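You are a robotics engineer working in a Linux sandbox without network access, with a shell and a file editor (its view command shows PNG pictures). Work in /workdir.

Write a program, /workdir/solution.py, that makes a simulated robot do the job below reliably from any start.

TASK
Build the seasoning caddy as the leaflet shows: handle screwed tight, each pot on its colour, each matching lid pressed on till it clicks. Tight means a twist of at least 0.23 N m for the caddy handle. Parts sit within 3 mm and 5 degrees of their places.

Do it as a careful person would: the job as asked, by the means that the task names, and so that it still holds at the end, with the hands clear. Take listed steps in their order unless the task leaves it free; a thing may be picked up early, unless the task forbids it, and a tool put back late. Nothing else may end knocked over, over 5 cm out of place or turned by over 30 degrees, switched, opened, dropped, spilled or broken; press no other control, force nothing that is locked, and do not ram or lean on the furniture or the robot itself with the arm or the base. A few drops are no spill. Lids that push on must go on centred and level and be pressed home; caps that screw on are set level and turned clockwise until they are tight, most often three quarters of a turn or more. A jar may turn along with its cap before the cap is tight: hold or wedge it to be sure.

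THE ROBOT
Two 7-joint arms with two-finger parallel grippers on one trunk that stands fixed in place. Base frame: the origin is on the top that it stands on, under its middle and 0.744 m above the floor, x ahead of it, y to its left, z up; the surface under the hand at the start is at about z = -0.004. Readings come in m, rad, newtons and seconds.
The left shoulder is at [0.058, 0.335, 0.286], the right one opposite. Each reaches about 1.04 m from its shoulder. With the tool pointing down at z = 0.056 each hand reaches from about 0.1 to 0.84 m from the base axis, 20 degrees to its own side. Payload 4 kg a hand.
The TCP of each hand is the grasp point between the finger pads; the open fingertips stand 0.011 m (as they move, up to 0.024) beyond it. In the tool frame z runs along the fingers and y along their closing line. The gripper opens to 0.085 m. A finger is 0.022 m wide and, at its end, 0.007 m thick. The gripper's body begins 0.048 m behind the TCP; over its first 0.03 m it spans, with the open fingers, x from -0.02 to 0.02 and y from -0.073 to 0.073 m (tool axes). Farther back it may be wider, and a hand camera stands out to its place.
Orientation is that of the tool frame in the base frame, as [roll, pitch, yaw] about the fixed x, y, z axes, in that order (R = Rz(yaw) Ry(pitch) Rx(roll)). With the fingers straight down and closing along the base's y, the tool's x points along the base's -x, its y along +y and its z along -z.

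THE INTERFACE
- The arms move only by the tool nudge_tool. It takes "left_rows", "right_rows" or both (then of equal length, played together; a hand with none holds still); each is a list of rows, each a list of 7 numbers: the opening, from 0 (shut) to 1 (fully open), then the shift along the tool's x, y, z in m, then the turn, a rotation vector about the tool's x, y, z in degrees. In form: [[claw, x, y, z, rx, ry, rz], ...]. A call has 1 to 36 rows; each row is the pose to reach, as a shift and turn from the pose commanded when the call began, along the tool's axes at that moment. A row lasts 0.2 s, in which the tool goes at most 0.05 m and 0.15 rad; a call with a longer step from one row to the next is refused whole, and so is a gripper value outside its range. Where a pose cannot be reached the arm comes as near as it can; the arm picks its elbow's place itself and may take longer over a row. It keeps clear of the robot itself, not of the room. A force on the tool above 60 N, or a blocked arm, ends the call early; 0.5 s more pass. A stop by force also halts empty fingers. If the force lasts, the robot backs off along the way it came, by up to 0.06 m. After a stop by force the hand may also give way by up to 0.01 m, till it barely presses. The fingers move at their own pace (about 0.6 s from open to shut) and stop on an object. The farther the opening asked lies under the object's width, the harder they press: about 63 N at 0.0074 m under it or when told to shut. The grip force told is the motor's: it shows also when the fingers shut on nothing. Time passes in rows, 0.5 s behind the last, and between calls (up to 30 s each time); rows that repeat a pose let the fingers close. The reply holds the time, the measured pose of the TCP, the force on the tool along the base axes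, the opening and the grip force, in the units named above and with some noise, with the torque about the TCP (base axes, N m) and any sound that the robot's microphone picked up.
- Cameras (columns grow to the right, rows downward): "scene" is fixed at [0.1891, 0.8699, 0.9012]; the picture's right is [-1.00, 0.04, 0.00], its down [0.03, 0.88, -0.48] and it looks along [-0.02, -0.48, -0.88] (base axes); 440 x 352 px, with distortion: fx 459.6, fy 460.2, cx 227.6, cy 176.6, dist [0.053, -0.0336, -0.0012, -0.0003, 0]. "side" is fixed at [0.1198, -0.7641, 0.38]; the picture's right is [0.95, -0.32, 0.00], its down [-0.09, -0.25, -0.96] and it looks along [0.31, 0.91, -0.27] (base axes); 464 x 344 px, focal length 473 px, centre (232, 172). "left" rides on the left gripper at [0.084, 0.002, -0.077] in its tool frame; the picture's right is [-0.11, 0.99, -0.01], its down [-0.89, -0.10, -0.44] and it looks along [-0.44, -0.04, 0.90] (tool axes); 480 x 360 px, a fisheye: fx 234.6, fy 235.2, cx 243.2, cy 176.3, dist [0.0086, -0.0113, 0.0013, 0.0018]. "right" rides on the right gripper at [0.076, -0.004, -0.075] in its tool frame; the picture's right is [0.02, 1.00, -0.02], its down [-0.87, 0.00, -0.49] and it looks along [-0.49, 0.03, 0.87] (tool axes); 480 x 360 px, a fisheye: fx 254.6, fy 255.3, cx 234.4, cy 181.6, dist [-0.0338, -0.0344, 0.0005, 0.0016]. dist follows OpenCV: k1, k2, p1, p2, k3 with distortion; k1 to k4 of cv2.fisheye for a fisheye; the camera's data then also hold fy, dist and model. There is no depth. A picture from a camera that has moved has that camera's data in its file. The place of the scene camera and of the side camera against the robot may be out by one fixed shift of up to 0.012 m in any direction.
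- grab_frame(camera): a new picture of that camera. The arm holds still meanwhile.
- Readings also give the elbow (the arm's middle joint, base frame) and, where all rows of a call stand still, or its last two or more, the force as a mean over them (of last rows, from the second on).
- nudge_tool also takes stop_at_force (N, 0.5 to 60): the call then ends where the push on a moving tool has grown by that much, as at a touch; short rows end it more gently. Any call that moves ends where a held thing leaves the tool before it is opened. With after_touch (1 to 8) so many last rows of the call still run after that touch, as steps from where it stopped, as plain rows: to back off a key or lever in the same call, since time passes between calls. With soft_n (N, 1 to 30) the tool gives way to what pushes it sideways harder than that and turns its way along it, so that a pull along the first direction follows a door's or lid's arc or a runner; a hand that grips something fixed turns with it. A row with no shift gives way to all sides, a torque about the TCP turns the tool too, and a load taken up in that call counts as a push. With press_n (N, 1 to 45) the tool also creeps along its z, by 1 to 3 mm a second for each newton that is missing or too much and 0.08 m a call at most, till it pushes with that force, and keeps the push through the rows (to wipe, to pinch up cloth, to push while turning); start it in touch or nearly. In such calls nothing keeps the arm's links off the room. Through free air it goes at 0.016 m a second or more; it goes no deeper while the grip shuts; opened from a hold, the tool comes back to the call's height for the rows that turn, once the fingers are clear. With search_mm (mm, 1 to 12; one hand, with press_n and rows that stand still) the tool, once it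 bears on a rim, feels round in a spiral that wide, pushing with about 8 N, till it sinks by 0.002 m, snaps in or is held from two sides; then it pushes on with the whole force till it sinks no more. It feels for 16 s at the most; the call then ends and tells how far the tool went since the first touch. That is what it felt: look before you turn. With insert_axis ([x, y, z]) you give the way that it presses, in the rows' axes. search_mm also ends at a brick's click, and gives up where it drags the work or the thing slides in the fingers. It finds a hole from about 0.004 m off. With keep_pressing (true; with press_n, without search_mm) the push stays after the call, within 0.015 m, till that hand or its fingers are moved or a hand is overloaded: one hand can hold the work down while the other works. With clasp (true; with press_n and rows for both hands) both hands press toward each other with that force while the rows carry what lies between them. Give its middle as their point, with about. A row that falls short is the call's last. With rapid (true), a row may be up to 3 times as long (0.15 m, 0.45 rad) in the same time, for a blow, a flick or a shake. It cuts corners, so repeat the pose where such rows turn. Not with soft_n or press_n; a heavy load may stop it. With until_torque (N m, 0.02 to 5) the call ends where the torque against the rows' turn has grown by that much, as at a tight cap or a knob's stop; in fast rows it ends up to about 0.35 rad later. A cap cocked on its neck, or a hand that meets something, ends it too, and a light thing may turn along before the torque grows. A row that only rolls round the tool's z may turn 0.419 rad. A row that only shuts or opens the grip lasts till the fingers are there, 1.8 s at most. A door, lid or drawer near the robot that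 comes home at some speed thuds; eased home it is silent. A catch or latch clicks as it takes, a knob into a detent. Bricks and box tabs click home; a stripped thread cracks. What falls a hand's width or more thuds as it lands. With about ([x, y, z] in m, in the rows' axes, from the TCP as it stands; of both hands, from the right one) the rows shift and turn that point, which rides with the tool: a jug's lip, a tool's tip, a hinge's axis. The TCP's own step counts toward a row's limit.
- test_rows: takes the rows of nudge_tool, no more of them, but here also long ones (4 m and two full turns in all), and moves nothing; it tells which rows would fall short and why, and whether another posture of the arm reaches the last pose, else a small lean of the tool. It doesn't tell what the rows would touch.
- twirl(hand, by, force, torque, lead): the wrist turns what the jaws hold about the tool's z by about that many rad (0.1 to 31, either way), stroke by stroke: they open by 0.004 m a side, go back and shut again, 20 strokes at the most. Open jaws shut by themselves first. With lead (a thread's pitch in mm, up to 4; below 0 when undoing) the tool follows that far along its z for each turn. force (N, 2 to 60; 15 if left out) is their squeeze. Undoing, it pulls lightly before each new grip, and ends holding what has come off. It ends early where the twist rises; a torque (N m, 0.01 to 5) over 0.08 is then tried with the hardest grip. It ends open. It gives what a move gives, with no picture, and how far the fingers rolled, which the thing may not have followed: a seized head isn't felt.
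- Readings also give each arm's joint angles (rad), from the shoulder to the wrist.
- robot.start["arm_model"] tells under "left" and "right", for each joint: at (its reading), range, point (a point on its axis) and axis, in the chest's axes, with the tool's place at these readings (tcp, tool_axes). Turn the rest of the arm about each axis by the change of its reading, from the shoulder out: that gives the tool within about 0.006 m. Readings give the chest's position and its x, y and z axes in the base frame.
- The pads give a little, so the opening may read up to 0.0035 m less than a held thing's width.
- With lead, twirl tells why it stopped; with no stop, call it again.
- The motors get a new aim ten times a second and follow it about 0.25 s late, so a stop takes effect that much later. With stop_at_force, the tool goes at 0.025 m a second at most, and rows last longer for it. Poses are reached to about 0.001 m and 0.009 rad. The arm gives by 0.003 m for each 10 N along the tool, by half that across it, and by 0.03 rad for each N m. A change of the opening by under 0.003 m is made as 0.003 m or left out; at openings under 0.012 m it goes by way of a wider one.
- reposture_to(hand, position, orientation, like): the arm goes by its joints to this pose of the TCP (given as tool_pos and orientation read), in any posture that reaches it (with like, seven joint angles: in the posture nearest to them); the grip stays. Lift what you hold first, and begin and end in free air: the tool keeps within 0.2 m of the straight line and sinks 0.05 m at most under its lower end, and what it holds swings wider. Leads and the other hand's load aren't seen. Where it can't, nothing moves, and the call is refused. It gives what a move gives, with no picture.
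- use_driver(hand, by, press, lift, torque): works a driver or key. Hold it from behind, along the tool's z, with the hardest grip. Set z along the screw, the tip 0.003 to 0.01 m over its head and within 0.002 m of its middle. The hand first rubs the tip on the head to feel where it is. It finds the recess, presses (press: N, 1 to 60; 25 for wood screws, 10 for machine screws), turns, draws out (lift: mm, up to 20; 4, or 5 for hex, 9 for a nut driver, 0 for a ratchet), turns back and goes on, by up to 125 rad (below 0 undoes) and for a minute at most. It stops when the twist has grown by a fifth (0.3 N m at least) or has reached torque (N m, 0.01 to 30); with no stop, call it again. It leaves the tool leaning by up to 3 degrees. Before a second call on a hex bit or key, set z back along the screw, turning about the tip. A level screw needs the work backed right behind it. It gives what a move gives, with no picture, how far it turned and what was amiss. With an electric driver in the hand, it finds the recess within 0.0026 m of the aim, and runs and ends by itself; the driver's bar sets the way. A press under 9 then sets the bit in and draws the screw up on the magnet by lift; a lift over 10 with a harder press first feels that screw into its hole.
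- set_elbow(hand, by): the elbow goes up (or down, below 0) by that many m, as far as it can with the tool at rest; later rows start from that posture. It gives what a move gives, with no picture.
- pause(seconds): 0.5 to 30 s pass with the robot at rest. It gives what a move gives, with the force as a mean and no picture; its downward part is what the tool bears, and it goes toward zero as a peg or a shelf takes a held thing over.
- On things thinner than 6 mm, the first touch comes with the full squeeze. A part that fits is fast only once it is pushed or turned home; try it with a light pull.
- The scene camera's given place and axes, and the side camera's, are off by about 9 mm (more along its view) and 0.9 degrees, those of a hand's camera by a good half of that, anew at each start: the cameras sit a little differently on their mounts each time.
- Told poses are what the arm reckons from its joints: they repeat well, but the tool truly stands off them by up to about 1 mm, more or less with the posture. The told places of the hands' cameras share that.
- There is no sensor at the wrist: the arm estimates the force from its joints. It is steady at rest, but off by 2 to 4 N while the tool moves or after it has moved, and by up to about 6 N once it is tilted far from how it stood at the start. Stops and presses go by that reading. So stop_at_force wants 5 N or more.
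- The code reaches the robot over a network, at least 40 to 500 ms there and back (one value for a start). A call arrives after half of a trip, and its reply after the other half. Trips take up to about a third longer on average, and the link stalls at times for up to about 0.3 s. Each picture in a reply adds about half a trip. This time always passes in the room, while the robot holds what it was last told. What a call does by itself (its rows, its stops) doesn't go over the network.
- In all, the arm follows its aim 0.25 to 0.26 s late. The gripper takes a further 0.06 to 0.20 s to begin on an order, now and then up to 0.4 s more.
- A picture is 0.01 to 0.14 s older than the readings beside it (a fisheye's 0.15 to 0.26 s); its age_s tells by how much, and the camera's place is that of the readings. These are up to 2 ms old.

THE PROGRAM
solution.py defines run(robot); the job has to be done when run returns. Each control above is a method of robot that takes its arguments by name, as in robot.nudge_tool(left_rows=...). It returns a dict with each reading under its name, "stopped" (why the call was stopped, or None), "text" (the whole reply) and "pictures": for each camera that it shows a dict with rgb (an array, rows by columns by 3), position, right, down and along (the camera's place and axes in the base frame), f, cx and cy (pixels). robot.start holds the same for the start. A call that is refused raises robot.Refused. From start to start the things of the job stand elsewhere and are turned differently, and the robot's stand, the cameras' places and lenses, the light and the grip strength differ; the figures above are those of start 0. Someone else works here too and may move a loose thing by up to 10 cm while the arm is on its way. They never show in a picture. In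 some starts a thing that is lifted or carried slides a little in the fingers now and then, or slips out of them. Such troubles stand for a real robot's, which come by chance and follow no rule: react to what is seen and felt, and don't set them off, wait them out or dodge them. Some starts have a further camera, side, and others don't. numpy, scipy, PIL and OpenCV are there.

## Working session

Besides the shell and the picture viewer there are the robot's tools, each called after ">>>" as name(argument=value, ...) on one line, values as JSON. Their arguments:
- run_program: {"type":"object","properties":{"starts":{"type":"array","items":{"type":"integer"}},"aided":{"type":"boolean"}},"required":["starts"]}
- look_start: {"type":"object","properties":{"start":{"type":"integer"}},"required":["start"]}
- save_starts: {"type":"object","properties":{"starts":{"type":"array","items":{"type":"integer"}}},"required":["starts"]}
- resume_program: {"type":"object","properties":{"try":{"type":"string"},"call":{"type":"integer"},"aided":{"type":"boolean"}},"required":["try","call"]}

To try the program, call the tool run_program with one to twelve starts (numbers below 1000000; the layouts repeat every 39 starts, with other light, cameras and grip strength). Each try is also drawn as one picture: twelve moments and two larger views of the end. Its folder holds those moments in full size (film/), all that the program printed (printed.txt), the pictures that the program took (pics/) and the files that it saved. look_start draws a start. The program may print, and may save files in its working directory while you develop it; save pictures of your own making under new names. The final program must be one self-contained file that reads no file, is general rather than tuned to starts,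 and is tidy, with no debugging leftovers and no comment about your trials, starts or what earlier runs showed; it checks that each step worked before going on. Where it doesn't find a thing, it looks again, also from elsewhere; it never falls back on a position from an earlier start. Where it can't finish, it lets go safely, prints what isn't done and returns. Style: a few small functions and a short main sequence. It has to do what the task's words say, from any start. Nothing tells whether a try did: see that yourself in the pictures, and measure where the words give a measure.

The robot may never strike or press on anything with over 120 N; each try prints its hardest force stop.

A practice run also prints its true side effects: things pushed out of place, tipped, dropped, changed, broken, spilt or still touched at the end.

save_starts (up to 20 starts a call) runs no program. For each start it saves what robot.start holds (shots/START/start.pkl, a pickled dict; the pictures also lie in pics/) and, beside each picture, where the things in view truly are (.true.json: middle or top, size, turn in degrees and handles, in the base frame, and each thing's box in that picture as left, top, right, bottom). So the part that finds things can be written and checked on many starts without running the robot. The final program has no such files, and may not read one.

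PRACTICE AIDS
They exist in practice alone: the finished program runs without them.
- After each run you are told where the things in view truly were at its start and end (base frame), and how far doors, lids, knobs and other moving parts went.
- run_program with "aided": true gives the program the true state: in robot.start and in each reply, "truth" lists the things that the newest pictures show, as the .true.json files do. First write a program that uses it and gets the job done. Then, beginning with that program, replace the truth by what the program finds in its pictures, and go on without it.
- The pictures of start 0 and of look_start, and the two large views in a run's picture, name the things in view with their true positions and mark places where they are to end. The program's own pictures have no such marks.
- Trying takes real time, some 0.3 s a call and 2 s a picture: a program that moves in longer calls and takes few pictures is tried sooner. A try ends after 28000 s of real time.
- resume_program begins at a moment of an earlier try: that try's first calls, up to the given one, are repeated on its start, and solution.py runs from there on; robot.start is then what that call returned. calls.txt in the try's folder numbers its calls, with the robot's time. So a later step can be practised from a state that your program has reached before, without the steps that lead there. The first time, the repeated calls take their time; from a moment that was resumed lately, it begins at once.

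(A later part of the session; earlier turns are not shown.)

>>> run_program(starts=[98,107,108,109,110,111,112,113,114,115,116])

```text
start 98: the program ran to its end; ended at 1872 s after 855 calls; force stops 0; side effects: none; picture: runs/023_start98/film.png
truly, at the start (base frame, m): caddy base middle [0.24, 0.091, 0.054], turned -85.0 degrees; wooden spacer middle [0.21, -0.017, 0.024], turned -152.0 degrees; four hole plate middle [0.327, -0.174, 0.023], turned 88.0 degrees; red seasoning pot middle [0.164, 0.265, 0.042], turned 127.0 degrees; white seasoning pot middle [0.406, 0.163, 0.042], turned 106.0 degrees; yellow seasoning pot middle [0.325, 0.417, 0.042], turned -61.0 degrees; green seasoning pot middle [0.348, 0.251, 0.042], turned -7.0 degrees; caddy handle middle [0.131, -0.127, 0.018], turned -161.0 degrees; red pot lid middle [0.177, -0.221, 0.025], turned -77.0 degrees; white pot lid middle [0.113, 0.148, 0.015], turned -101.0 degrees; yellow pot lid middle [0.202, 0.447, 0.017], turned -98.0 degrees; green pot lid middle [0.396, -0.005, 0.025], turned -55.0 degrees; yellow t-shirt middle [0.267, 0.654, 0.031], its own corners (two of the hem, then the upper outer ends) [[0.27, 0.575, 0.001], [0.263, 0.647, 0.001], [0.367, 0.701, 0.0], [0.189, 0.601, 0.0]], the middle of its top edge [0.291, 0.737, 0.004], 21% lying open; bamboo board middle [0.284, 0.085, 0.005], turned -91.0 degrees
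truly, at the end (base frame, m): caddy base middle [0.241, 0.095, 0.054], turned -84.0 degrees; wooden spacer middle [0.242, 0.095, 0.042], turned -62.0 degrees; four hole plate middle [0.241, 0.095, 0.068], turned 6.0 degrees; red seasoning pot middle [0.2, 0.129, 0.057], turned -2.0 degrees; white seasoning pot middle [0.208, 0.053, 0.057], turned 10.0 degrees; yellow seasoning pot middle [0.281, 0.062, 0.057], turned -133.0 degrees; green seasoning pot middle [0.275, 0.137, 0.057], turned 54.0 degrees; caddy handle middle [0.241, 0.095, 0.119], turned -6.0 degrees; red pot lid middle [0.2, 0.129, 0.098], turned 69.0 degrees; white pot lid middle [0.208, 0.053, 0.098], turned -176.0 degrees; yellow pot lid middle [0.281, 0.062, 0.098], turned -163.0 degrees; green pot lid middle [0.275, 0.137, 0.098], turned 18.0 degrees; bamboo board middle [0.285, 0.087, 0.005], turned -91.0 degrees; tea towel middle [0.236, -0.496, 0.02], its own corners [[0.271, -0.414, 0.01], [0.343, -0.544, 0.007], [0.212, -0.523, 0.048], [0.177, -0.39, 0.0]], 27% lying open; caddy leaflet middle [0.54, -0.376, 0.142], turned -90.0 degrees
The white lid: the fingers missed it.
The caddy is built.
real 1891 cpu 109 MB 260

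start 107: the program ran to its end; ended at 1786 s after 839 calls; force stops 0; side effects: none; picture: runs/023_start107/film.png
truly, at the start (base frame, m): caddy base middle [0.301, 0.148, 0.055], turned -87.0 degrees; wooden spacer middle [0.174, 0.001, 0.01], turned 70.0 degrees; four hole plate middle [0.355, -0.178, 0.023], turned 176.0 degrees; yellow seasoning pot middle [0.48, 0.169, 0.038], turned -132.0 degrees; white seasoning pot middle [0.394, 0.496, 0.032], turned -86.0 degrees; green seasoning pot middle [0.183, 0.393, 0.032], turned 104.0 degrees; red seasoning pot middle [0.165, 0.245, 0.032], turned 173.0 degrees; caddy handle middle [0.174, 0.123, 0.014], turned -151.0 degrees; yellow pot lid middle [0.43, 0.029, 0.026], turned -113.0 degrees; white pot lid middle [0.369, 0.274, 0.026], turned 120.0 degrees; green pot lid middle [0.289, 0.303, 0.026], turned 116.0 degrees; red pot lid middle [0.22, -0.215, 0.02], turned 62.0 degrees; bamboo board middle [0.33, 0.131, 0.005], turned -93.0 degrees; yellow t-shirt middle [0.331, 0.7, 0.032], its own corners (two of the hem, then the upper outer ends) [[0.331, 0.621, 0.001], [0.326, 0.693, 0.001], [0.432, 0.744, 0.001], [0.251, 0.649, 0.001]], the middle of its top edge [0.358, 0.782, 0.005], 21% lying open
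truly, at the end (base frame, m): caddy base middle [0.302, 0.149, 0.055], turned -86.0 degrees; wooden spacer middle [0.301, 0.15, 0.043], turned -19.0 degrees; four hole plate middle [0.302, 0.15, 0.069], turned -86.0 degrees; yellow seasoning pot middle [0.262, 0.185, 0.058], turned -157.0 degrees; white seasoning pot middle [0.268, 0.11, 0.058], turned 116.0 degrees; green seasoning pot middle [0.342, 0.116, 0.058], turned 46.0 degrees; red seasoning pot middle [0.336, 0.19, 0.058], turned -48.0 degrees; caddy handle middle [0.302, 0.149, 0.12], turned -49.0 degrees; yellow pot lid middle [0.262, 0.185, 0.099], turned -151.0 degrees; white pot lid middle [0.268, 0.11, 0.099], turned -72.0 degrees; green pot lid middle [0.342, 0.116, 0.099], turned 75.0 degrees; red pot lid middle [0.336, 0.19, 0.099], turned 85.0 degrees; bamboo board middle [0.331, 0.133, 0.005], turned -93.0 degrees; tea towel middle [0.262, -0.448, 0.02], its own corners [[0.301, -0.367, 0.01], [0.369, -0.499, 0.007], [0.238, -0.474, 0.048], [0.207, -0.34, 0.001]], 27% lying open; caddy leaflet middle [0.561, -0.332, 0.139], turned -93.0 degrees
The caddy is built.
real 1790 cpu 110 MB 263

start 108: the program ran to its end; ended at 1852 s after 794 calls; force stops 0; side effects: none; picture: runs/023_start108/film.png
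truly, at the start (base frame, m): caddy base middle [0.305, -0.271, 0.049], turned -99.0 degrees; wooden spacer middle [0.187, -0.153, 0.009], turned 158.0 degrees; four hole plate middle [0.373, -0.51, 0.018], turned 6.0 degrees; green seasoning pot middle [0.432, 0.052, 0.038], turned -8.0 degrees; white seasoning pot middle [0.328, 0.118, 0.027], turned -29.0 degrees; yellow seasoning pot middle [0.232, -0.063, 0.038], turned -65.0 degrees; red seasoning pot middle [0.429, -0.072, 0.038], turned -79.0 degrees; caddy handle middle [0.231, -0.506, 0.02], turned -164.0 degrees; green pot lid middle [0.438, -0.172, 0.021], turned 131.0 degrees; white pot lid middle [0.174, -0.407, 0.015], turned 112.0 degrees; yellow pot lid middle [0.354, -0.153, 0.021], turned 106.0 degrees; red pot lid middle [0.237, -0.61, 0.015], turned 66.0 degrees; caddy leaflet middle [0.584, -0.679, 0.135], turned -93.0 degrees; bamboo board middle [0.326, -0.263, 0.0], turned -90.0 degrees
truly, at the end (base frame, m): caddy base middle [0.304, -0.272, 0.049], turned -96.0 degrees; wooden spacer middle [0.303, -0.272, 0.038], turned 63.0 degrees; four hole plate middle [0.304, -0.272, 0.064], turned 174.0 degrees; green seasoning pot middle [0.27, -0.231, 0.052], turned -26.0 degrees; white seasoning pot middle [0.262, -0.305, 0.052], turned 133.0 degrees; yellow seasoning pot middle [0.337, -0.312, 0.052], turned -163.0 degrees; red seasoning pot middle [0.344, -0.239, 0.052], turned 36.0 degrees; caddy handle middle [0.304, -0.272, 0.115], turned -78.0 degrees; green pot lid middle [0.27, -0.231, 0.094], turned -51.0 degrees; white pot lid middle [0.262, -0.305, 0.094], turned 105.0 degrees; yellow pot lid middle [0.337, -0.312, 0.094], turned -25.0 degrees; red pot lid middle [0.344,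 -0.239, 0.094], turned 163.0 degrees; bamboo board middle [0.327, -0.262, 0.0], turned -90.0 degrees
The white lid: it has been moved.
The caddy is built.
real 1801 cpu 75 MB 258

start 109: the program ran to its end; ended at 2191 s after 931 calls; force stops 0; side effects: none; picture: runs/023_start109/film.png
truly, at the start (base frame, m): caddy base middle [0.321, 0.129, 0.042], turned -95.0 degrees; wooden spacer middle [0.225, -0.034, 0.001], turned 89.0 degrees; four hole plate middle [0.422, -0.114, 0.013], turned 2.0 degrees; red seasoning pot middle [0.211, 0.019, 0.021], turned -164.0 degrees; white seasoning pot middle [0.451, 0.294, 0.032], turned -102.0 degrees; yellow seasoning pot middle [0.41, 0.408, 0.032], turned 38.0 degrees; green seasoning pot middle [0.443, 0.18, 0.032], turned -105.0 degrees; caddy handle middle [0.251, -0.117, 0.01], turned -180.0 degrees; red pot lid middle [0.474, 0.087, 0.016], turned -165.0 degrees; white pot lid middle [0.187, 0.249, 0.006], turned -17.0 degrees; yellow pot lid middle [0.293, -0.213, 0.016], turned 7.0 degrees; green pot lid middle [0.316, 0.345, 0.016], turned 129.0 degrees; bamboo board middle [0.36, 0.124, -0.003], turned -85.0 degrees; yellow t-shirt middle [0.283, 0.688, 0.023], its own corners (two of the hem, then the upper outer ends) [[0.295, 0.61, -0.007], [0.28, 0.681, -0.007], [0.377, 0.745, -0.007], [0.211, 0.627, -0.007]], the middle of its top edge [0.299, 0.773, -0.003], 21% lying open
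truly, at the end (base frame, m): caddy base middle [0.328, 0.135, 0.042], turned -96.0 degrees; wooden spacer middle [0.328, 0.136, 0.032], turned -118.0 degrees; four hole plate middle [0.328, 0.135, 0.056], turned 84.0 degrees; red seasoning pot middle [0.297, 0.172, 0.045], turned -135.0 degrees; white seasoning pot middle [0.291, 0.105, 0.045], turned 163.0 degrees; yellow seasoning pot middle [0.359, 0.098, 0.045], turned 128.0 degrees; green seasoning pot middle [0.366, 0.166, 0.045], turned 166.0 degrees; caddy handle middle [0.328, 0.135, 0.103], turned -8.0 degrees; red pot lid middle [0.297, 0.172, 0.083], turned 125.0 degrees; white pot lid middle [0.291, 0.105, 0.083], turned -169.0 degrees; yellow pot lid middle [0.359, 0.098, 0.083], turned -18.0 degrees; green pot lid middle [0.366, 0.166, 0.083], turned 79.0 degrees; bamboo board middle [0.362, 0.127, -0.003], turned -85.0 degrees; tea towel middle [0.372, -0.459, 0.012], its own corners [[0.399, -0.373, 0.002], [0.484, -0.495, -0.001], [0.352, -0.488, 0.04], [0.303, -0.359, -0.008]], 27% lying open
The caddy is built.
real 2157 cpu 113 MB 261

start 110: the program ran to its end; ended at 1804 s after 763 calls; force stops 0; side effects: none; picture: runs/023_start110/film.png
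truly, at the start (base frame, m): caddy base middle [0.308, -0.295, 0.045], turned -89.0 degrees; wooden spacer middle [0.179, -0.273, 0.007], turned -179.0 degrees; four hole plate middle [0.393, -0.526, 0.016], turned 97.0 degrees; red seasoning pot middle [0.151, -0.215, 0.024], turned 90.0 degrees; white seasoning pot middle [0.437, -0.197, 0.034], turned -61.0 degrees; yellow seasoning pot middle [0.419, 0.005, 0.034], turned 102.0 degrees; green seasoning pot middle [0.423, -0.101, 0.034], turned 35.0 degrees; caddy handle middle [0.212, -0.419, 0.014], turned 132.0 degrees; red pot lid middle [0.464, -0.384, 0.019], turned -36.0 degrees; white pot lid middle [0.283, 0.013, 0.019], turned -161.0 degrees; yellow pot lid middle [0.281, -0.129, 0.019], turned 94.0 degrees; green pot lid middle [0.222, -0.566, 0.019], turned -78.0 degrees; caddy leaflet middle [0.619, -0.701, 0.132], turned -84.0 degrees; tea towel middle [0.335, -0.878, 0.015], its own corners [[0.363, -0.793, 0.005], [0.446, -0.916, 0.002], [0.314, -0.907, 0.043], [0.267, -0.777, -0.005]], 27% lying open; yellow t-shirt middle [0.265, 0.27, 0.026], its own corners (two of the hem, then the upper outer ends) [[0.275, 0.192, -0.004], [0.262, 0.263, -0.004], [0.36, 0.326, -0.004], [0.192, 0.211, -0.004]], the middle of its top edge [0.282, 0.355, -0.001], 21% lying open; bamboo board middle [0.332, -0.295, 0.0], turned -86.0 degrees
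truly, at the end (base frame, m): caddy base middle [0.314, -0.295, 0.045], turned -90.0 degrees; wooden spacer middle [0.314, -0.296, 0.034], turned 121.0 degrees; four hole plate middle [0.314, -0.295, 0.058], turned 0.0 degrees; red seasoning pot middle [0.28, -0.261, 0.047], turned 124.0 degrees; white seasoning pot middle [0.28, -0.33, 0.047], turned -31.0 degrees; yellow seasoning pot middle [0.347, -0.329, 0.047], turned 87.0 degrees; green seasoning pot middle [0.348, -0.263, 0.047], turned 71.0 degrees; caddy handle middle [0.314, -0.295, 0.103], turned 98.0 degrees; red pot lid middle [0.28, -0.261, 0.085], turned 82.0 degrees; white pot lid middle [0.28, -0.33, 0.085], turned -60.0 degrees; yellow pot lid middle [0.347, -0.329, 0.085], turned 95.0 degrees; green pot lid middle [0.348, -0.263, 0.085], turned 115.0 degrees; bamboo board middle [0.335, -0.294, 0.0], turned -86.0 degrees; yellow t-shirt middle [0.265, 0.27, 0.026], its own corners (two of the hem, then the upper outer ends) [[0.275, 0.192, -0.004], [0.262, 0.263, -0.004], [0.36, 0.326, -0.004], [0.192, 0.211, -0.004]], the middle of its top edge [0.282, 0.355, -0.001], 21% lying open; showcase leaflet middle [0.514, 0.692, 0.422], turned -86.0 degrees
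The caddy is built.
real 1706 cpu 69 MB 263

start 111: the program ran to its end; ended at 3522 s after 1315 calls; force stops 0; side effects: none; picture: runs/023_start111/film.png
truly, at the start (base frame, m): caddy base middle [0.246, -0.212, 0.054], turned -105.0 degrees; wooden spacer middle [0.129, -0.392, 0.013], turned -67.0 degrees; four hole plate middle [0.333, -0.5, 0.023], turned 87.0 degrees; yellow seasoning pot middle [0.26, 0.145, 0.032], turned -126.0 degrees; white seasoning pot middle [0.414, -0.014, 0.042], turned 64.0 degrees; red seasoning pot middle [0.208, 0.02, 0.042], turned -153.0 degrees; green seasoning pot middle [0.141, 0.141, 0.032], turned 90.0 degrees; caddy handle middle [0.09, -0.422, 0.014], turned -70.0 degrees; yellow pot lid middle [0.426, -0.148, 0.022], turned -44.0 degrees; white pot lid middle [0.12, 0.017, 0.015], turned 24.0 degrees; red pot lid middle [0.392, -0.275, 0.026], turned 75.0 degrees; green pot lid middle [0.164, -0.604, 0.015], turned -54.0 degrees; bamboo board middle [0.284, -0.229, 0.005], turned -91.0 degrees; yellow t-shirt middle [0.263, 0.339, 0.032], its own corners (two of the hem, then the upper outer ends) [[0.267, 0.26, 0.001], [0.259, 0.332, 0.001], [0.363, 0.387, 0.001], [0.186, 0.285, 0.001]], the middle of its top edge [0.287, 0.422, 0.005], 21% lying open
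truly, at the end (base frame, m): caddy base middle [0.246, -0.218, 0.054], turned -104.0 degrees; wooden spacer middle [0.246, -0.218, 0.042], turned 104.0 degrees; four hole plate middle [0.247, -0.218, 0.068], turned -104.0 degrees; yellow seasoning pot middle [0.221, -0.175, 0.057], turned 68.0 degrees; white seasoning pot middle [0.276, 0.061, 0.042], turned 114.0 degrees; red seasoning pot middle [0.273, -0.262, 0.057], turned 63.0 degrees; green seasoning pot middle [0.291, -0.193, 0.057], turned -153.0 degrees; caddy handle middle [0.246, -0.218, 0.118], turned 11.0 degrees; yellow pot lid middle [0.437, -0.151, 0.02], turned -40.0 degrees; white pot lid middle [0.12, 0.017, 0.015], turned 24.0 degrees; red pot lid middle [0.393, -0.278, 0.026], turned 75.0 degrees; green pot lid middle [0.164, -0.604, 0.015], turned -54.0 degrees; yellow t-shirt middle [0.263, 0.339, 0.032], its own corners (two of the hem, then the upper outer ends) [[0.267, 0.26, 0.001], [0.259, 0.332, 0.001], [0.363, 0.387, 0.001], [0.186, 0.285, 0.001]], the middle of its top edge [0.287, 0.422, 0.005], 21% lying open; bamboo board middle [0.285, -0.233, 0.005], turned -91.0 degrees
The white pot: something is in the right hand's way.
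The white pot: something is in the right hand's way.
The white pot: something is in the right hand's way.
The white pot: something is in the right hand's way.
The white pot: something is in the right hand's way.
The white pot: something is in the right hand's way.
The white pot: something is in the right hand's way.
The white pot: there is no good grasp on it.
The white pot: there is no good grasp on it.
Stopped, as the white pot keeps failing. Not done: install the white pot, recheck the green pot, recheck the red pot, recheck the yellow pot, recheck the white pot, install the green lid, install the red lid, install the yellow lid, install the white lid.
real 4036 cpu 943 MB 288

start 112: the program ran to its end; ended at 1665 s after 837 calls; force stops 0; side effects: none; picture: runs/023_start112/film.png
truly, at the start (base frame, m): caddy base middle [0.245, 0.048, 0.051], turned -94.0 degrees; wooden spacer middle [0.084, -0.174, 0.01], turned -97.0 degrees; four hole plate middle [0.261, -0.324, 0.018], turned 172.0 degrees; yellow seasoning pot middle [0.249, 0.402, 0.029], turned 85.0 degrees; white seasoning pot middle [0.393, 0.12, 0.039], turned -47.0 degrees; green seasoning pot middle [0.393, 0.274, 0.039], turned 114.0 degrees; red seasoning pot middle [0.118, 0.05, 0.029], turned 15.0 degrees; caddy handle middle [0.124, -0.061, 0.016], turned -91.0 degrees; yellow pot lid middle [0.131, -0.255, 0.022], turned -93.0 degrees; white pot lid middle [0.236, 0.295, 0.022], turned 13.0 degrees; green pot lid middle [0.225, 0.175, 0.022], turned -129.0 degrees; red pot lid middle [0.256, -0.167, 0.022], turned -18.0 degrees; yellow t-shirt middle [0.312, 0.593, 0.028], its own corners (two of the hem, then the upper outer ends) [[0.308, 0.514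, -0.002], [0.307, 0.586, -0.002], [0.415, 0.631, -0.003], [0.229, 0.546, -0.003]], the middle of its top edge [0.343, 0.674, 0.001], 21% lying open; bamboo board middle [0.28, 0.025, 0.002], turned -96.0 degrees
truly, at the end (base frame, m): caddy base middle [0.244, 0.047, 0.051], turned -93.0 degrees; wooden spacer middle [0.243, 0.047, 0.039], turned 138.0 degrees; four hole plate middle [0.243, 0.047, 0.065], turned 87.0 degrees; yellow seasoning pot middle [0.209, 0.087, 0.054], turned -119.0 degrees; white seasoning pot middle [0.205, 0.012, 0.054], turned -177.0 degrees; green seasoning pot middle [0.278, 0.006, 0.054], turned 61.0 degrees; red seasoning pot middle [0.282, 0.081, 0.054], turned 40.0 degrees; caddy handle middle [0.244, 0.047, 0.116], turned -17.0 degrees; yellow pot lid middle [0.209, 0.087, 0.095], turned -63.0 degrees; white pot lid middle [0.205, 0.012, 0.095], turned -153.0 degrees; green pot lid middle [0.278, 0.006, 0.095], turned 97.0 degrees; red pot lid middle [0.282, 0.081, 0.095], turned 104.0 degrees; bamboo board middle [0.281, 0.026, 0.002], turned -96.0 degrees; tea towel middle [0.182, -0.55, 0.017], its own corners [[0.225, -0.472, 0.007], [0.286, -0.607, 0.004], [0.157, -0.575, 0.045], [0.133, -0.439, -0.003]], 27% lying open; caddy leaflet middle [0.496, -0.407, 0.123], turned -93.0 degrees
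The caddy is built.
real 1692 cpu 98 MB 259

start 113: the program ran to its end; ended at 3357 s after 1590 calls; force stops 2, the hardest at 66 N; side effects: none; picture: runs/023_start113/film.png
truly, at the start (base frame, m): caddy base middle [0.312, -0.246, 0.054], turned -97.0 degrees; wooden spacer middle [0.172, -0.224, 0.013], turned -62.0 degrees; four hole plate middle [0.377, -0.543, 0.022], turned -84.0 degrees; red seasoning pot middle [0.185, -0.304, 0.032], turned 124.0 degrees; white seasoning pot middle [0.323, 0.069, 0.043], turned 150.0 degrees; yellow seasoning pot middle [0.431, -0.038, 0.043], turned -15.0 degrees; green seasoning pot middle [0.44, -0.117, 0.043], turned 78.0 degrees; caddy handle middle [0.169, -0.423, 0.014], turned -80.0 degrees; red pot lid middle [0.171, -0.545, 0.014], turned -13.0 degrees; white pot lid middle [0.184, -0.067, 0.016], turned 67.0 degrees; yellow pot lid middle [0.406, 0.063, 0.025], turned 48.0 degrees; green pot lid middle [0.462, -0.369, 0.025], turned -31.0 degrees; caddy leaflet middle [0.612, -0.669, 0.139], turned -87.0 degrees; bamboo board middle [0.344, -0.256, 0.004], turned -87.0 degrees; tea towel middle [0.323, -0.833, 0.02], its own corners [[0.354, -0.748, 0.01], [0.434, -0.873, 0.007], [0.302, -0.861, 0.047], [0.258, -0.731, 0.0]], 27% lying open; yellow t-shirt middle [0.277, 0.317, 0.031], its own corners (two of the hem, then the upper outer ends) [[0.285, 0.238, 0.001], [0.273, 0.309, 0.0], [0.373, 0.37, 0.0], [0.203, 0.258, 0.0]], the middle of its top edge [0.295, 0.401, 0.004], 21% lying open
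truly, at the end (base frame, m): caddy base middle [0.309, -0.24, 0.054], turned -97.0 degrees; wooden spacer middle [0.309, -0.239, 0.042], turned -57.0 degrees; four hole plate middle [0.309, -0.24, 0.069], turned -7.0 degrees; red seasoning pot middle [0.276, -0.198, 0.057], turned -107.0 degrees; white seasoning pot middle [0.267, -0.272, 0.057], turned 40.0 degrees; yellow seasoning pot middle [0.292, 0.044, 0.043], turned 144.0 degrees; green seasoning pot middle [0.351, -0.206, 0.057], turned -167.0 degrees; caddy handle middle [0.309, -0.24, 0.121], turned 95.0 degrees; red pot lid middle [0.276, -0.198, 0.099], turned -5.0 degrees; white pot lid middle [0.184, -0.066, 0.016], turned 67.0 degrees; yellow pot lid middle [0.292, 0.044, 0.084], turned 167.0 degrees; green pot lid middle [0.351, -0.206, 0.099], turned -127.0 degrees; yellow t-shirt middle [0.277, 0.317, 0.031], its own corners (two of the hem, then the upper outer ends) [[0.285, 0.238, 0.001], [0.273, 0.309, 0.0], [0.373, 0.37, 0.0], [0.203, 0.258, 0.0]], the middle of its top edge [0.295, 0.401, 0.004], 21% lying open; bamboo board middle [0.346, -0.256, 0.004], turned -87.0 degrees; showcase leaflet middle [0.534, 0.733, 0.429], turned -87.0 degrees
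The yellow lid: it is not in its place.
The yellow lid: something is in the right hand's way.
The yellow lid: something is in the right hand's way.
The yellow lid: it has been moved.
The yellow lid: it has been moved.
The yellow lid: it has been moved.
The yellow lid: it is not where it was.
The yellow lid: it is not where it was.
The yellow lid: the left arm stopped short.
Stopped, as the yellow lid keeps failing. Not done: install the yellow lid, install the white lid.
real 3213 cpu 239 MB 268

start 114: the program ran to its end; ended at 1618 s after 779 calls; force stops 0; side effects: none; picture: runs/023_start114/film.png
truly, at the start (base frame, m): caddy base middle [0.322, 0.3, 0.045], turned -76.0 degrees; wooden spacer middle [0.236, 0.157, 0.017], turned 121.0 degrees; four hole plate middle [0.388, 0.074, 0.016], turned 9.0 degrees; yellow seasoning pot middle [0.398, 0.629, 0.034], turned 19.0 degrees; white seasoning pot middle [0.291, 0.658, 0.023], turned -38.0 degrees; red seasoning pot middle [0.23, 0.518, 0.034], turned 127.0 degrees; green seasoning pot middle [0.208, 0.625, 0.034], turned -11.0 degrees; caddy handle middle [0.144, 0.131, 0.007], turned 126.0 degrees; yellow pot lid middle [0.435, 0.49, 0.018], turned 51.0 degrees; white pot lid middle [0.166, 0.533, 0.007], turned 16.0 degrees; red pot lid middle [0.48, 0.221, 0.014], turned 93.0 degrees; green pot lid middle [0.355, 0.181, 0.018], turned 5.0 degrees; caddy leaflet middle [0.621, -0.135, 0.135], turned -88.0 degrees; yellow t-shirt middle [0.291, 0.869, 0.025], its own corners (two of the hem, then the upper outer ends) [[0.299, 0.79, -0.005], [0.288, 0.861, -0.005], [0.388, 0.921, -0.006], [0.217, 0.811, -0.006]], the middle of its top edge [0.311, 0.953, -0.002],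 21% lying open; tea towel middle [0.324, -0.281, 0.014], its own corners [[0.355, -0.197, 0.004], [0.434, -0.323, 0.001], [0.303, -0.309, 0.041], [0.26, -0.178, -0.006]], 27% lying open; bamboo board middle [0.336, 0.311, -0.001], turned -87.0 degrees
truly, at the end (base frame, m): caddy base middle [0.315, 0.3, 0.045], turned -79.0 degrees; wooden spacer middle [0.315, 0.3, 0.034], turned 112.0 degrees; four hole plate middle [0.315, 0.3, 0.058], turned 101.0 degrees; yellow seasoning pot middle [0.276, 0.328, 0.048], turned 90.0 degrees; white seasoning pot middle [0.287, 0.258, 0.048], turned -109.0 degrees; red seasoning pot middle [0.357, 0.271, 0.048], turned -68.0 degrees; green seasoning pot middle [0.343, 0.34, 0.048], turned 66.0 degrees; caddy handle middle [0.315, 0.3, 0.106], turned 97.0 degrees; yellow pot lid middle [0.276, 0.328, 0.086], turned 114.0 degrees; white pot lid middle [0.287, 0.258, 0.086], turned -6.0 degrees; red pot lid middle [0.357, 0.271, 0.086], turned -150.0 degrees; green pot lid middle [0.343, 0.34, 0.086], turned -4.0 degrees; bamboo board middle [0.337, 0.31, -0.001], turned -87.0 degrees; tea towel middle [0.324, -0.281, 0.014], its own corners [[0.355, -0.197, 0.004], [0.434, -0.323, 0.001], [0.303, -0.309, 0.041], [0.26, -0.178, -0.006]], 27% lying open
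The caddy is built.
real 1653 cpu 75 MB 256

start 115: the program ran to its end; ended at 1690 s after 777 calls; force stops 0; side effects: none; picture: runs/023_start115/film.png
truly, at the start (base frame, m): caddy base middle [0.286, -0.289, 0.049], turned -84.0 degrees; wooden spacer middle [0.187, -0.509, 0.007], turned 83.0 degrees; four hole plate middle [0.395, -0.525, 0.017], turned -175.0 degrees; red seasoning pot middle [0.251, 0.033, 0.037], turned 31.0 degrees; white seasoning pot middle [0.17, -0.073, 0.037], turned -152.0 degrees; green seasoning pot middle [0.314, -0.157, 0.037], turned -176.0 degrees; yellow seasoning pot middle [0.47, -0.275, 0.032], turned -47.0 degrees; caddy handle middle [0.26, -0.474, 0.019], turned -152.0 degrees; red pot lid middle [0.253, -0.663, 0.009], turned -27.0 degrees; white pot lid middle [0.13, -0.182, 0.009], turned 169.0 degrees; green pot lid middle [0.353, -0.409, 0.019], turned -25.0 degrees; yellow pot lid middle [0.349, 0.082, 0.009], turned -103.0 degrees; bamboo board middle [0.32, -0.285, -0.002], turned -84.0 degrees; caddy leaflet middle [0.627, -0.703, 0.116], turned -77.0 degrees
truly, at the end (base frame, m): caddy base middle [0.288, -0.289, 0.049], turned -85.0 degrees; wooden spacer middle [0.288, -0.289, 0.037], turned 178.0 degrees; four hole plate middle [0.289, -0.289, 0.064], turned 5.0 degrees; red seasoning pot middle [0.246, -0.254, 0.052], turned -148.0 degrees; white seasoning pot middle [0.253, -0.332, 0.052], turned 51.0 degrees; green seasoning pot middle [0.332, -0.325, 0.052], turned 93.0 degrees; yellow seasoning pot middle [0.324, -0.246, 0.052], turned 131.0 degrees; caddy handle middle [0.288, -0.289, 0.117], turned 22.0 degrees; red pot lid middle [0.246, -0.254,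 0.095], turned 146.0 degrees; white pot lid middle [0.253, -0.332, 0.095], turned 15.0 degrees; green pot lid middle [0.332, -0.325, 0.095], turned 42.0 degrees; yellow pot lid middle [0.324, -0.246, 0.095], turned -179.0 degrees; bamboo board middle [0.322, -0.284, -0.002], turned -84.0 degrees; showcase leaflet middle [0.456, 0.709, 0.406], turned -84.0 degrees; yellow t-shirt middle [0.227, 0.276, 0.025], its own corners (two of the hem, then the upper outer ends) [[0.24, 0.198, -0.005], [0.224, 0.269, -0.005], [0.319, 0.336, -0.006], [0.157, 0.213, -0.006]], the middle of its top edge [0.24, 0.362, -0.002], 21% lying open
The caddy is built.
real 1659 cpu 82 MB 261

start 116: the program ran to its end; ended at 1807 s after 802 calls; force stops 0; side effects: none; picture: runs/023_start116/film.png
truly, at the start (base frame, m): caddy base middle [0.325, -0.282, 0.048], turned -90.0 degrees; wooden spacer middle [0.259, -0.461, 0.016], turned 100.0 degrees; four hole plate middle [0.413, -0.635, 0.013], turned 109.0 degrees; yellow seasoning pot middle [0.321, 0.039, 0.036], turned -26.0 degrees; white seasoning pot middle [0.429, -0.011, 0.036], turned 101.0 degrees; red seasoning pot middle [0.187, -0.041, 0.025], turned -94.0 degrees; green seasoning pot middle [0.458, -0.096, 0.036], turned 46.0 degrees; caddy handle middle [0.204, -0.39, 0.013], turned 149.0 degrees; yellow pot lid middle [0.477, -0.244, 0.018], turned 145.0 degrees; white pot lid middle [0.197, -0.114, 0.007], turned 17.0 degrees; red pot lid middle [0.208, -0.559, 0.012], turned -157.0 degrees; green pot lid middle [0.504, -0.431, 0.013], turned 54.0 degrees; bamboo board middle [0.358, -0.282, -0.003], turned -90.0 degrees; caddy leaflet middle [0.626, -0.704, 0.12], turned -87.0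 degrees
truly, at the end (base frame, m): caddy base middle [0.327, -0.284, 0.048], turned -89.0 degrees; wooden spacer middle [0.327, -0.284, 0.036], turned 145.0 degrees; four hole plate middle [0.328, -0.284, 0.063], turned -180.0 degrees; yellow seasoning pot middle [0.289, -0.246, 0.051], turned 154.0 degrees; white seasoning pot middle [0.289, -0.324, 0.051], turned 21.0 degrees; red seasoning pot middle [0.367, -0.323, 0.051], turned 142.0 degrees; green seasoning pot middle [0.366, -0.245, 0.051], turned -155.0 degrees; caddy handle middle [0.327, -0.284, 0.116], turned -43.0 degrees; yellow pot lid middle [0.289, -0.246, 0.094], turned 138.0 degrees; white pot lid middle [0.289, -0.324, 0.094], turned 0.0 degrees; red pot lid middle [0.367, -0.323, 0.094], turned -164.0 degrees; green pot lid middle [0.366, -0.245, 0.094], turned 33.0 degrees; bamboo board middle [0.361, -0.282, -0.003], turned -90.0 degrees; yellow t-shirt middle [0.324, 0.286, 0.024], its own corners (two of the hem, then the upper outer ends) [[0.33, 0.207, -0.007], [0.32, 0.279, -0.007], [0.422, 0.336, -0.007], [0.248, 0.23, -0.007]], the middle of its top edge [0.346, 0.37, -0.003], 21% lying open
The caddy is built.
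real 1728 cpu 84 MB 261
```

```bash
cd /workdir; grep -m1 -B22 "hand's way" runs/023_start111/dbg.txt | cut -c1-330; echo; grep "PLAN white pot" runs/023_start111/dbg.txt | uniq -c | head -30; grep "stop_at_force': 20} \[" runs/023_*/dbg.txt | cut -c1-230
```

```text
   #649 pic 91 right
* approach white pot pic91 [ 0.4154 -0.0175  0.0435] tilt0.0  0.73
   #650 nudge r 1 t1469 p[0.4139, -0.0207, 0.1414] q[0.67, 0.47, 0.0, 1.85, -0.12, 0.67, -2.6] F[-1.9, 1.8, 0.7] T[-0.28, -0.21, -0.13] w0.0634 g0.0  
   #651 nudge r 15 t1473 p[0.4137, -0.0206, 0.0819] q[0.66, 0.58, -0.0, 1.91, -0.15, 0.5, -2.57] F[-1.9, 0.5, 1.3] T[0.13, -0.35, -0.02] w0.0634 g0.0 {'stop_at_force': 8} 
   #652 nudge r 1 t1474 p[0.4137, -0.0207, 0.082] q[0.66, 0.58, -0.0, 1.91, -0.15, 0.5, -2.57] F[-2.0, 0.4, 1.4] T[0.14, -0.37, -0.03] w0.0511 g30.7  
   #653 nudge r 5 t1475 p[0.4138, -0.0206, 0.1226] q[0.66, 0.5, -0.01, 1.87, -0.12, 0.61, -2.6] F[-1.4, 2.2, -1.5] T[-0.25, -0.17, -0.02] w0.0511 g30.1  
   #654 nudge r 4 t1477 p[0.4139, -0.0205, 0.2604] q[0.72, 0.35, 0.04, 1.58, -0.07, 1.11, -2.68] F[-1.1, 0.2, 0.1] T[-0.02, -0.2, -0.15] w0.0511 g30.2  
   #655 repos r 0 t1485 p[0.2326, -0.2291, 0.2604] q[0.43, -0.13, -0.05, 2.15, -0.03, 1.22, -0.19] F[-0.5, 0.9, -0.6] T[-0.14, -0.09, -0.07] w0.0511 g29.8  
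   #656 nudge r 1 t1485 p[0.2325, -0.2291, 0.2602] q[0.43, -0.13, -0.05, 2.15, -0.03, 1.22, -0.19] F[-0.6, 0.9, -0.5] T[-0.14, -0.1, -0.07] w0.0511 g30.2  
   #657 pic 92 right
* in hand white pot pic92 [ 0.2319 -0.2301  0.222 ] tilt4.4  0.78 foot moved [-0.6  0.7 -0.4] [ 0.1 -0.2 -0. ]
* caddy base pic92 [ 0.2475 -0.2193  0.054 ] tilt0.0  0.78
   #658 repos r 0 t1487 p[0.2326, -0.2289, 0.26] q[0.43, -0.12, -0.05, 2.14, -0.03, 1.23, -0.2] F[-0.4, 0.8, -0.9] T[-0.15, -0.02, -0.07] w0.0511 g30.5  
   #659 nudge r 3 t1490 p[0.2224, -0.2342, 0.2222] q[0.42, -0.07, -0.05, 2.24, -0.04, 1.1, -0.18] F[-2.2, 0.6, -0.9] T[-0.17, -0.3, 0.08] w0.0511 g30.3 {'stop_at_force': 20} ["stopped in row 2 (right hand): the force on the tool changed by as much as was asked; the commanded pose now lies on the row's line, as far along as t"]
   #660 nudge r 1 t1490 p[0.2333, -0.2276, 0.2604] q[0.43, -0.12, -0.06, 2.13, -0.03, 1.23, -0.2] F[-0.7, 1.4, 0.3] T[-0.17, -0.18, 0.07] w0.0511 g30.4  
   #661 repos r 0 t1494 p[0.277, -0.1049, 0.2604] q[0.79, 0.1, -0.05, 1.91, 0.04, 1.17, 0.74] F[-1.6, -0.4, -1.0] T[0.03, -0.29, -0.09] w0.0511 g29.7  
   #662 repos r 0 t1497 p[0.2738, 0.0613, 0.2599] q[1.12, 0.35, -0.02, 1.58, 0.12, 1.19, 1.69] F[-1.6, 0.4, 0.3] T[0.03, -0.35, -0.02] w0.0511 g29.9  
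   #663 nudge r 4 t1503 p[0.273, 0.0604, 0.1302] q[1.19, 0.51, 0.02, 1.82, 0.22, 0.8, 1.56] F[-0.7, 1.1, -0.3] T[-0.1, -0.15, -0.03] w0.0511 g30.2 {'stop_at_force': 20} 
   #664 nudge r 24 t1507 p[0.2739, 0.0609, 0.0856] q[1.2, 0.6, 0.03, 1.86, 0.25, 0.68, 1.51] F[-0.6, 1.2, 1.4] T[-0.2, -0.15, -0.02] w0.0511 g30.4 {'stop_at_force': 8} ["stopped in row 18 (right hand): the force on the tool changed by as much as was asked; the commanded pose now lies on the row's line, as far along as "]
   #665 nudge r 1 t1508 p[0.2739, 0.0609, 0.0855] q[1.2, 0.6, 0.03, 1.86, 0.25, 0.68, 1.51] F[-0.5, 1.4, 1.1] T[-0.21, -0.14, -0.02] w0.0634 g0.0  
   #666 nudge r 4 t1510 p[0.2733, 0.0606, 0.1157] q[1.19, 0.54, 0.01, 1.83, 0.24, 0.76, 1.52] F[-1.9, 0.9, 0.4] T[-0.17, -0.32, -0.14] w0.0634 g0.0  
   #667 nudge r 4 t1511 p[0.2736, 0.0606, 0.261] q[1.1, 0.35, -0.04, 1.59, 0.12, 1.19, 1.7] F[-0.9, 0.5, 0.9] T[-0.05, -0.1, -0.14] w0.0634 g0.0  
The white pot: something is in the right hand's way.

      2 PLAN white pot right 16.0 10.0 10.0 50 True
      1 PLAN white pot right 19.0 10.0 10.0 50 True
      1 PLAN white pot right 22.7 10.0 10.0 50 True
      1 PLAN white pot right 20.1 10.0 10.0 50 True
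      1 PLAN white pot right 24.2 10.0 10.0 50 True
      1 PLAN white pot right 28.1 10.0 10.0 50 True
      1 PLAN white pot right 28.9 10.0 10.0 50 True
      6 PLAN white pot right 32.0 0.0 0.0 50 False
runs/023_start111/dbg.txt:   #659 nudge r 3 t1490 p[0.2224, -0.2342, 0.2222] q[0.42, -0.07, -0.05, 2.24, -0.04, 1.1, -0.18] F[-2.2, 0.6, -0.9] T[-0.17, -0.3, 0.08] w0.0511 g30.3 {'stop_at_force': 20} ["stopped in row 2 (right hand
runs/023_start111/dbg.txt:   #694 nudge r 3 t1585 p[0.2229, -0.2329, 0.2228] q[0.52, -0.07, -0.02, 2.23, 0.0, 1.11, 0.0] F[-0.8, 0.9, 0.3] T[-0.19, -0.03, 0.0] w0.0511 g30.5 {'stop_at_force': 20} ["stopped in row 2 (right hand): t
runs/023_start111/dbg.txt:   #733 nudge r 3 t1741 p[0.224, -0.2331, 0.2263] q[0.5, -0.09, 0.01, 2.23, -0.02, 1.11, -0.2] F[-2.7, 1.5, 2.4] T[-0.26, -0.34, 0.05] w0.0504 g59.5 {'stop_at_force': 20} ["stopped in row 2 (right hand): 
runs/023_start111/dbg.txt:   #887 nudge r 3 t2088 p[0.223, -0.232, 0.2252] q[0.61, -0.09, 0.03, 2.24, 0.04, 1.11, 0.19] F[-1.0, -0.2, -0.1] T[0.0, -0.01, -0.02] w0.0504 g59.6 {'stop_at_force': 20} ["stopped in row 2 (right hand): 
runs/023_start111/dbg.txt:   #921 nudge r 3 t2217 p[0.2216, -0.2323, 0.2223] q[0.61, -0.08, 0.02, 2.24, 0.04, 1.1, 0.18] F[-1.4, 0.7, 0.3] T[-0.08, -0.18, -0.01] w0.0508 g30.1 {'stop_at_force': 20} ["stopped in row 2 (right hand):
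runs/023_start111/dbg.txt:   #958 nudge r 3 t2372 p[0.2226, -0.2334, 0.223] q[0.5, -0.08, 0.01, 2.24, -0.03, 1.1, -0.2] F[-3.2, 0.7, 0.0] T[-0.06, -0.46, -0.04] w0.0511 g30.3 {'stop_at_force': 20} ["stopped in row 2 (right hand): 
runs/023_start111/dbg.txt:   #1113 nudge r 3 t2750 p[0.2238, -0.2314, 0.2262] q[0.61, -0.09, 0.02, 2.24, 0.04, 1.11, 0.19] F[-1.5, 0.2, 0.4] T[-0.01, -0.11, -0.05] w0.0504 g58.6 {'stop_at_force': 20} ["stopped in row 2 (right hand
runs/023_start113/dbg.txt:   #872 nudge r 3 t1825 p[0.3468, -0.2799, 0.1619] q[0.17, 0.18, 0.0, 2.21, -0.0, 0.76, -1.07] F[-0.6, -0.2, 1.8] T[0.03, -0.05, 0.13] w0.0176 g41.8 {'stop_at_force': 20} ["stopped in row 3 (right hand): 
runs/023_start113/dbg.txt:   #876 nudge r 4 t1844 p[0.2925, 0.0428, 0.1109] q[1.0, 0.55, -0.02, 1.82, 0.02, 0.77, 2.12] F[-0.2, -0.2, -0.2] T[0.07, -0.01, 0.01] w0.0176 g42.0 {'stop_at_force': 20} ["stopped in row 4 (right hand): 
runs/023_start113/dbg.txt:   #879 nudge r 4 t1855 p[0.2918, 0.0427, 0.1109] q[1.01, 0.55, -0.01, 1.82, 0.0, 0.78, 2.65] F[-0.7, 0.4, 2.3] T[-0.06, 0.18, 0.19] w0.0176 g42.0 {'stop_at_force': 20} ["stopped in row 4 (right hand): th
runs/023_start113/dbg.txt:   #882 nudge r 4 t1871 p[0.2917, 0.0442, 0.1107] q[0.99, 0.55, -0.04, 1.81, 0.03, 0.78, 0.53] F[-1.4, -0.4, 2.3] T[-0.1, -0.01, 0.08] w0.0176 g42.0 {'stop_at_force': 20} ["stopped in row 4 (right hand): 
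runs/023_start113/dbg.txt:   #885 nudge r 4 t1882 p[0.2919, 0.044, 0.1108] q[0.99, 0.55, -0.03, 1.81, 0.03, 0.78, 0.01] F[-1.2, -0.4, 2.6] T[0.07, 0.03, 0.13] w0.0176 g41.5 {'stop_at_force': 20} ["stopped in row 4 (right hand): th
runs/023_start113/dbg.txt:   #888 nudge r 4 t1893 p[0.2921, 0.0437, 0.1108] q[1.0, 0.55, -0.01, 1.82, 0.01, 0.78, -0.5] F[-1.3, -0.5, 1.4] T[0.06, -0.08, 0.14] w0.0176 g41.6 {'stop_at_force': 20} ["stopped in row 4 (right hand): t
runs/023_start113/dbg.txt:   #917 nudge r 3 t1960 p[0.3462, -0.2791, 0.1627] q[0.16, 0.18, -0.01, 2.2, 0.0, 0.76, 2.06] F[-1.0, 0.4, -0.5] T[-0.07, -0.15, 0.11] w0.0176 g42.2 {'stop_at_force': 20} ["stopped in row 3 (right hand): 
```

```bash
cd /workdir && grep -v '^   #' runs/023_start113/dbg.txt | awk '/SEAT red lid/,0' | grep -v "survey [rgw]\|twist" | cut -c1-150 | head -64; grep -m1 -B28 "not in its place" runs/023_start113/dbg.txt | sed 's/ q\[[^]]*\]//' | cut -c1-260 | head -14
```

```text
* SEAT red lid pic120 [ 0.2765 -0.1969  0.0988] tilt0.2  0.66 [1.2 1.3 0.9]
* refind yellow lid pic122 [0.4066 0.0632 0.0251] tilt0.0  0.72
PLAN yellow lid right 0.2 0.0 0.0 25 True
* approach yellow lid pic123 [0.4068 0.0632 0.0252] tilt0.0  0.66
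* in hand yellow lid pic124 [ 0.3456 -0.2792  0.2331] tilt0.3  0.49 foot moved [-0.  -0.  -0.1] [ 0.1 -0.2  0. ]
* caddy base pic124 [ 0.3105 -0.2384  0.0532] tilt0.0  0.68
* in hand yellow lid pic125 [ 0.3457 -0.2791  0.12  ] tilt0.2  0.55 foot moved [ 0.  -0.2 -0.2] [ 0.1 -0.2  0. ]
* caddy base pic125 [ 0.3105 -0.239   0.0532] tilt0.0  0.63
LOWER [-0.   0.2  7.8]
LOWER [-3.4 -2.3  2. ]
* caddy base pic127 [ 0.3107 -0.2387  0.0533] tilt0.0  0.63
* caddy SOUGHT base pic127 [ 0.3126 -0.237   0.0534] tilt0.0  0.69
* SEAT yellow lid pic127 [ 0.3421 -0.2804  0.0993] tilt0.2  0.79 [-3.8 -1.3  1.2]
The yellow lid: it is not in its place.
* refind yellow lid pic129 [ 0.3418 -0.2804  0.099 ] tilt0.0  0.34
PLAN yellow lid right 0.4 0.0 0.0 25 True
* approach yellow lid pic130 [ 0.3417 -0.2803  0.0986] tilt0.0  0.79
* in hand yellow lid pic131 [ 0.345  -0.279   0.2337] tilt0.2  0.48 foot moved [-0.5  0.1 -0.5] [ 0.  0. -0.]
* caddy base pic131 [ 0.3121 -0.2368  0.0534] tilt0.0  0.42
* caddy SOUGHT base pic131 [ 0.312  -0.2368  0.0534] tilt0.0  0.42
The yellow lid: something is in the right hand's way.
* refind yellow lid pic133 [0.2912 0.0445 0.0844] tilt0.0  0.76
PLAN yellow lid right 0.2 0.0 0.0 25 True
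* approach yellow lid pic134 [0.2913 0.0442 0.0837] tilt0.0  0.69
* in hand yellow lid pic135 [ 0.3454 -0.2787  0.2322] tilt0.1  0.73 foot moved [0.4 0.2 0.3] [-0.  -0.4 -0. ]
* caddy base pic135 [ 0.3124 -0.2365  0.0534] tilt0.0  0.69
The yellow lid: something is in the right hand's way.
* caddy base pic159 [ 0.3124 -0.2369  0.0532] tilt0.0  0.67
* caddy SOUGHT base pic159 [ 0.3098 -0.2385  0.0533] tilt0.0  0.69
* survey yellow lid pic159 [0.2751 0.2404 0.0176] tilt122.5  0.43
* refind yellow lid pic161 [0.2753 0.2404 0.0175] tilt123.6  0.13
* SOUGHT yellow lid pic161 [0.3449 0.2915 0.0272] tilt33.3  0.29
PLAN yellow lid right 2.1 33.0 0.0 25 True
* refind yellow lid pic163 [0.3451 0.2908 0.0257] tilt33.5  0.17
* SOUGHT yellow lid pic163 [0.3537 0.3681 0.0224] tilt16.8  0.25
PLAN yellow lid right 6.9 34.0 35.0 25 True
* refind yellow lid pic165 [0.3543 0.3687 0.0229] tilt13.6  0.26
PLAN yellow lid right 7.0 34.0 35.0 25 True
* refind yellow lid pic167 [0.3548 0.3692 0.0232] tilt10.9  0.34
PLAN yellow lid right 7.5 36.0 40.0 25 True
* approach yellow lid pic168 [0.3548 0.3693 0.0231] tilt10.6  0.16
The yellow lid: it has been moved.
* refind yellow lid pic170 [0.3565 0.3704 0.0228] tilt9.4  0.31
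PLAN yellow lid left 5.1 16.0 25.0 25 False
* approach yellow lid pic171 [0.3571 0.3707 0.0226] tilt13.7  0.24
The yellow lid: it has been moved.
* refind yellow lid pic173 [0.3598 0.369  0.0278] tilt19.2  0.37
PLAN yellow lid left 9.5 30.0 45.0 25 False
* approach yellow lid pic174 [0.3598 0.3685 0.0282] tilt20.9  0.26
The yellow lid: it has been moved.
* caddy base pic198 [ 0.3097 -0.2386  0.0533] tilt0.0  0.67
* caddy SOUGHT base pic198 [ 0.3102 -0.2403  0.0533] tilt0.0  0.7
* survey yellow lid pic198 [0.2747 0.2398 0.0178] tilt20.8  0.31
* refind yellow lid pic200 [0.2748 0.2406 0.0171] tilt19.4  0.27
* SOUGHT yellow lid pic200 [0.3464 0.3756 0.0276] tilt30.9  0.38
PLAN yellow lid left 3.8 28.0 5.0 25 True
* refind yellow lid pic202 [0.3463 0.3756 0.0279] tilt28.2  0.14
* SOUGHT yellow lid pic202 [0.3543 0.3705 0.0234] tilt0.0  0.28
PLAN yellow lid left 7.8 20.0 20.0 25 False
* refind yellow lid pic204 [0.3538 0.3711 0.0217] tilt8.9  0.2
PLAN yellow lid left 9.2 17.0 20.0 25 False
* refind yellow lid pic206 [0.354  0.3705 0.0218] tilt10.4  0.27
PLAN yellow lid left 10.3 19.0 25.0 25 False
The yellow lid: it is not where it was.
   #827 pic 125 right
* in hand yellow lid pic125 [ 0.3457 -0.2791  0.12  ] tilt0.2  0.55 foot moved [ 0.  -0.2 -0.2] [ 0.1 -0.2  0. ]
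* caddy base pic125 [ 0.3105 -0.239   0.0532] tilt0.0  0.63
   #828 nudge r 1 t1740 p[0.3456, -0.279, 0.1467] F[-0.9, 0.4, 0.7] T[0.04, 0.17, 0.16] w0.0176 g41.9 {'stop_at_force': 20} 
   #829 nudge r 15 t1743 p[0.3455, -0.2792, 0.1324] F[-1.1, -0.1, 1.0] T[0.03, -0.06, -0.05] w0.0176 g41.5 {'stop_at_force': 8} ["stopped in row 11 (right hand): the force on the tool changed by as much as was asked; the commanded pose now lies on the row's li
LOWER [-0.   0.2  7.8]
   #830 nudge r 10 t1748 p[0.3422, -0.2815, 0.1266] F[-1.0, -0.7, 1.2] T[0.16, 0.1, -0.06] w0.0176 g41.7 {'press_n': 12, 'insert_axis': [-0.003, 0.0016, 1.0], 'search_mm': 4} ['the right tool went since the first touch: [-0.0034, -0.0023, -0.0059]', 'heard: sn
   #831 nudge r 4 t1749 p[0.3422, -0.2815, 0.1266] F[-0.3, -0.5, 0.8] T[0.1, 0.14, -0.09] w0.0176 g41.3 {'stop_at_force': 8} ["stopped in row 3 (right hand): the force on the tool changed by as much as was asked; the commanded pose now lies on the row's line, 
LOWER [-3.4 -2.3  2. ]
   #832 nudge r 10 t1751 p[0.3425, -0.2817, 0.1264] F[-3.4, 0.1, 19.4] T[-0.15, 0.2, -0.03] w0.0176 g41.8 {'press_n': 20, 'insert_axis': [-0.006, -0.0046, 1.0]} 
   #833 nudge r 2 t1752 p[0.3426, -0.2816, 0.1266] F[0.3, 1.0, 1.1] T[-0.14, 0.11, -0.02] w0.0176 g41.4  
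   #834 nudge r 1 t1753 p[0.3427, -0.2816, 0.1266] F[0.3, 0.6, 0.7] T[-0.1, 0.11, -0.03] w0.0292 g0.0  
   #835 nudge r 4 t1755 p[0.3423, -0.2814, 0.1565] F[-0.6, 0.2, -0.1] T[0.05, 0.02, -0.08] w0.0292 g0.0  
   #836 nudge r 3 t1756 p[0.3429, -0.2814, 0.2602] F[-1.2, 0.5, 0.0] T[0.12, 0.01, 0.09] w0.0292 g0.0  
```

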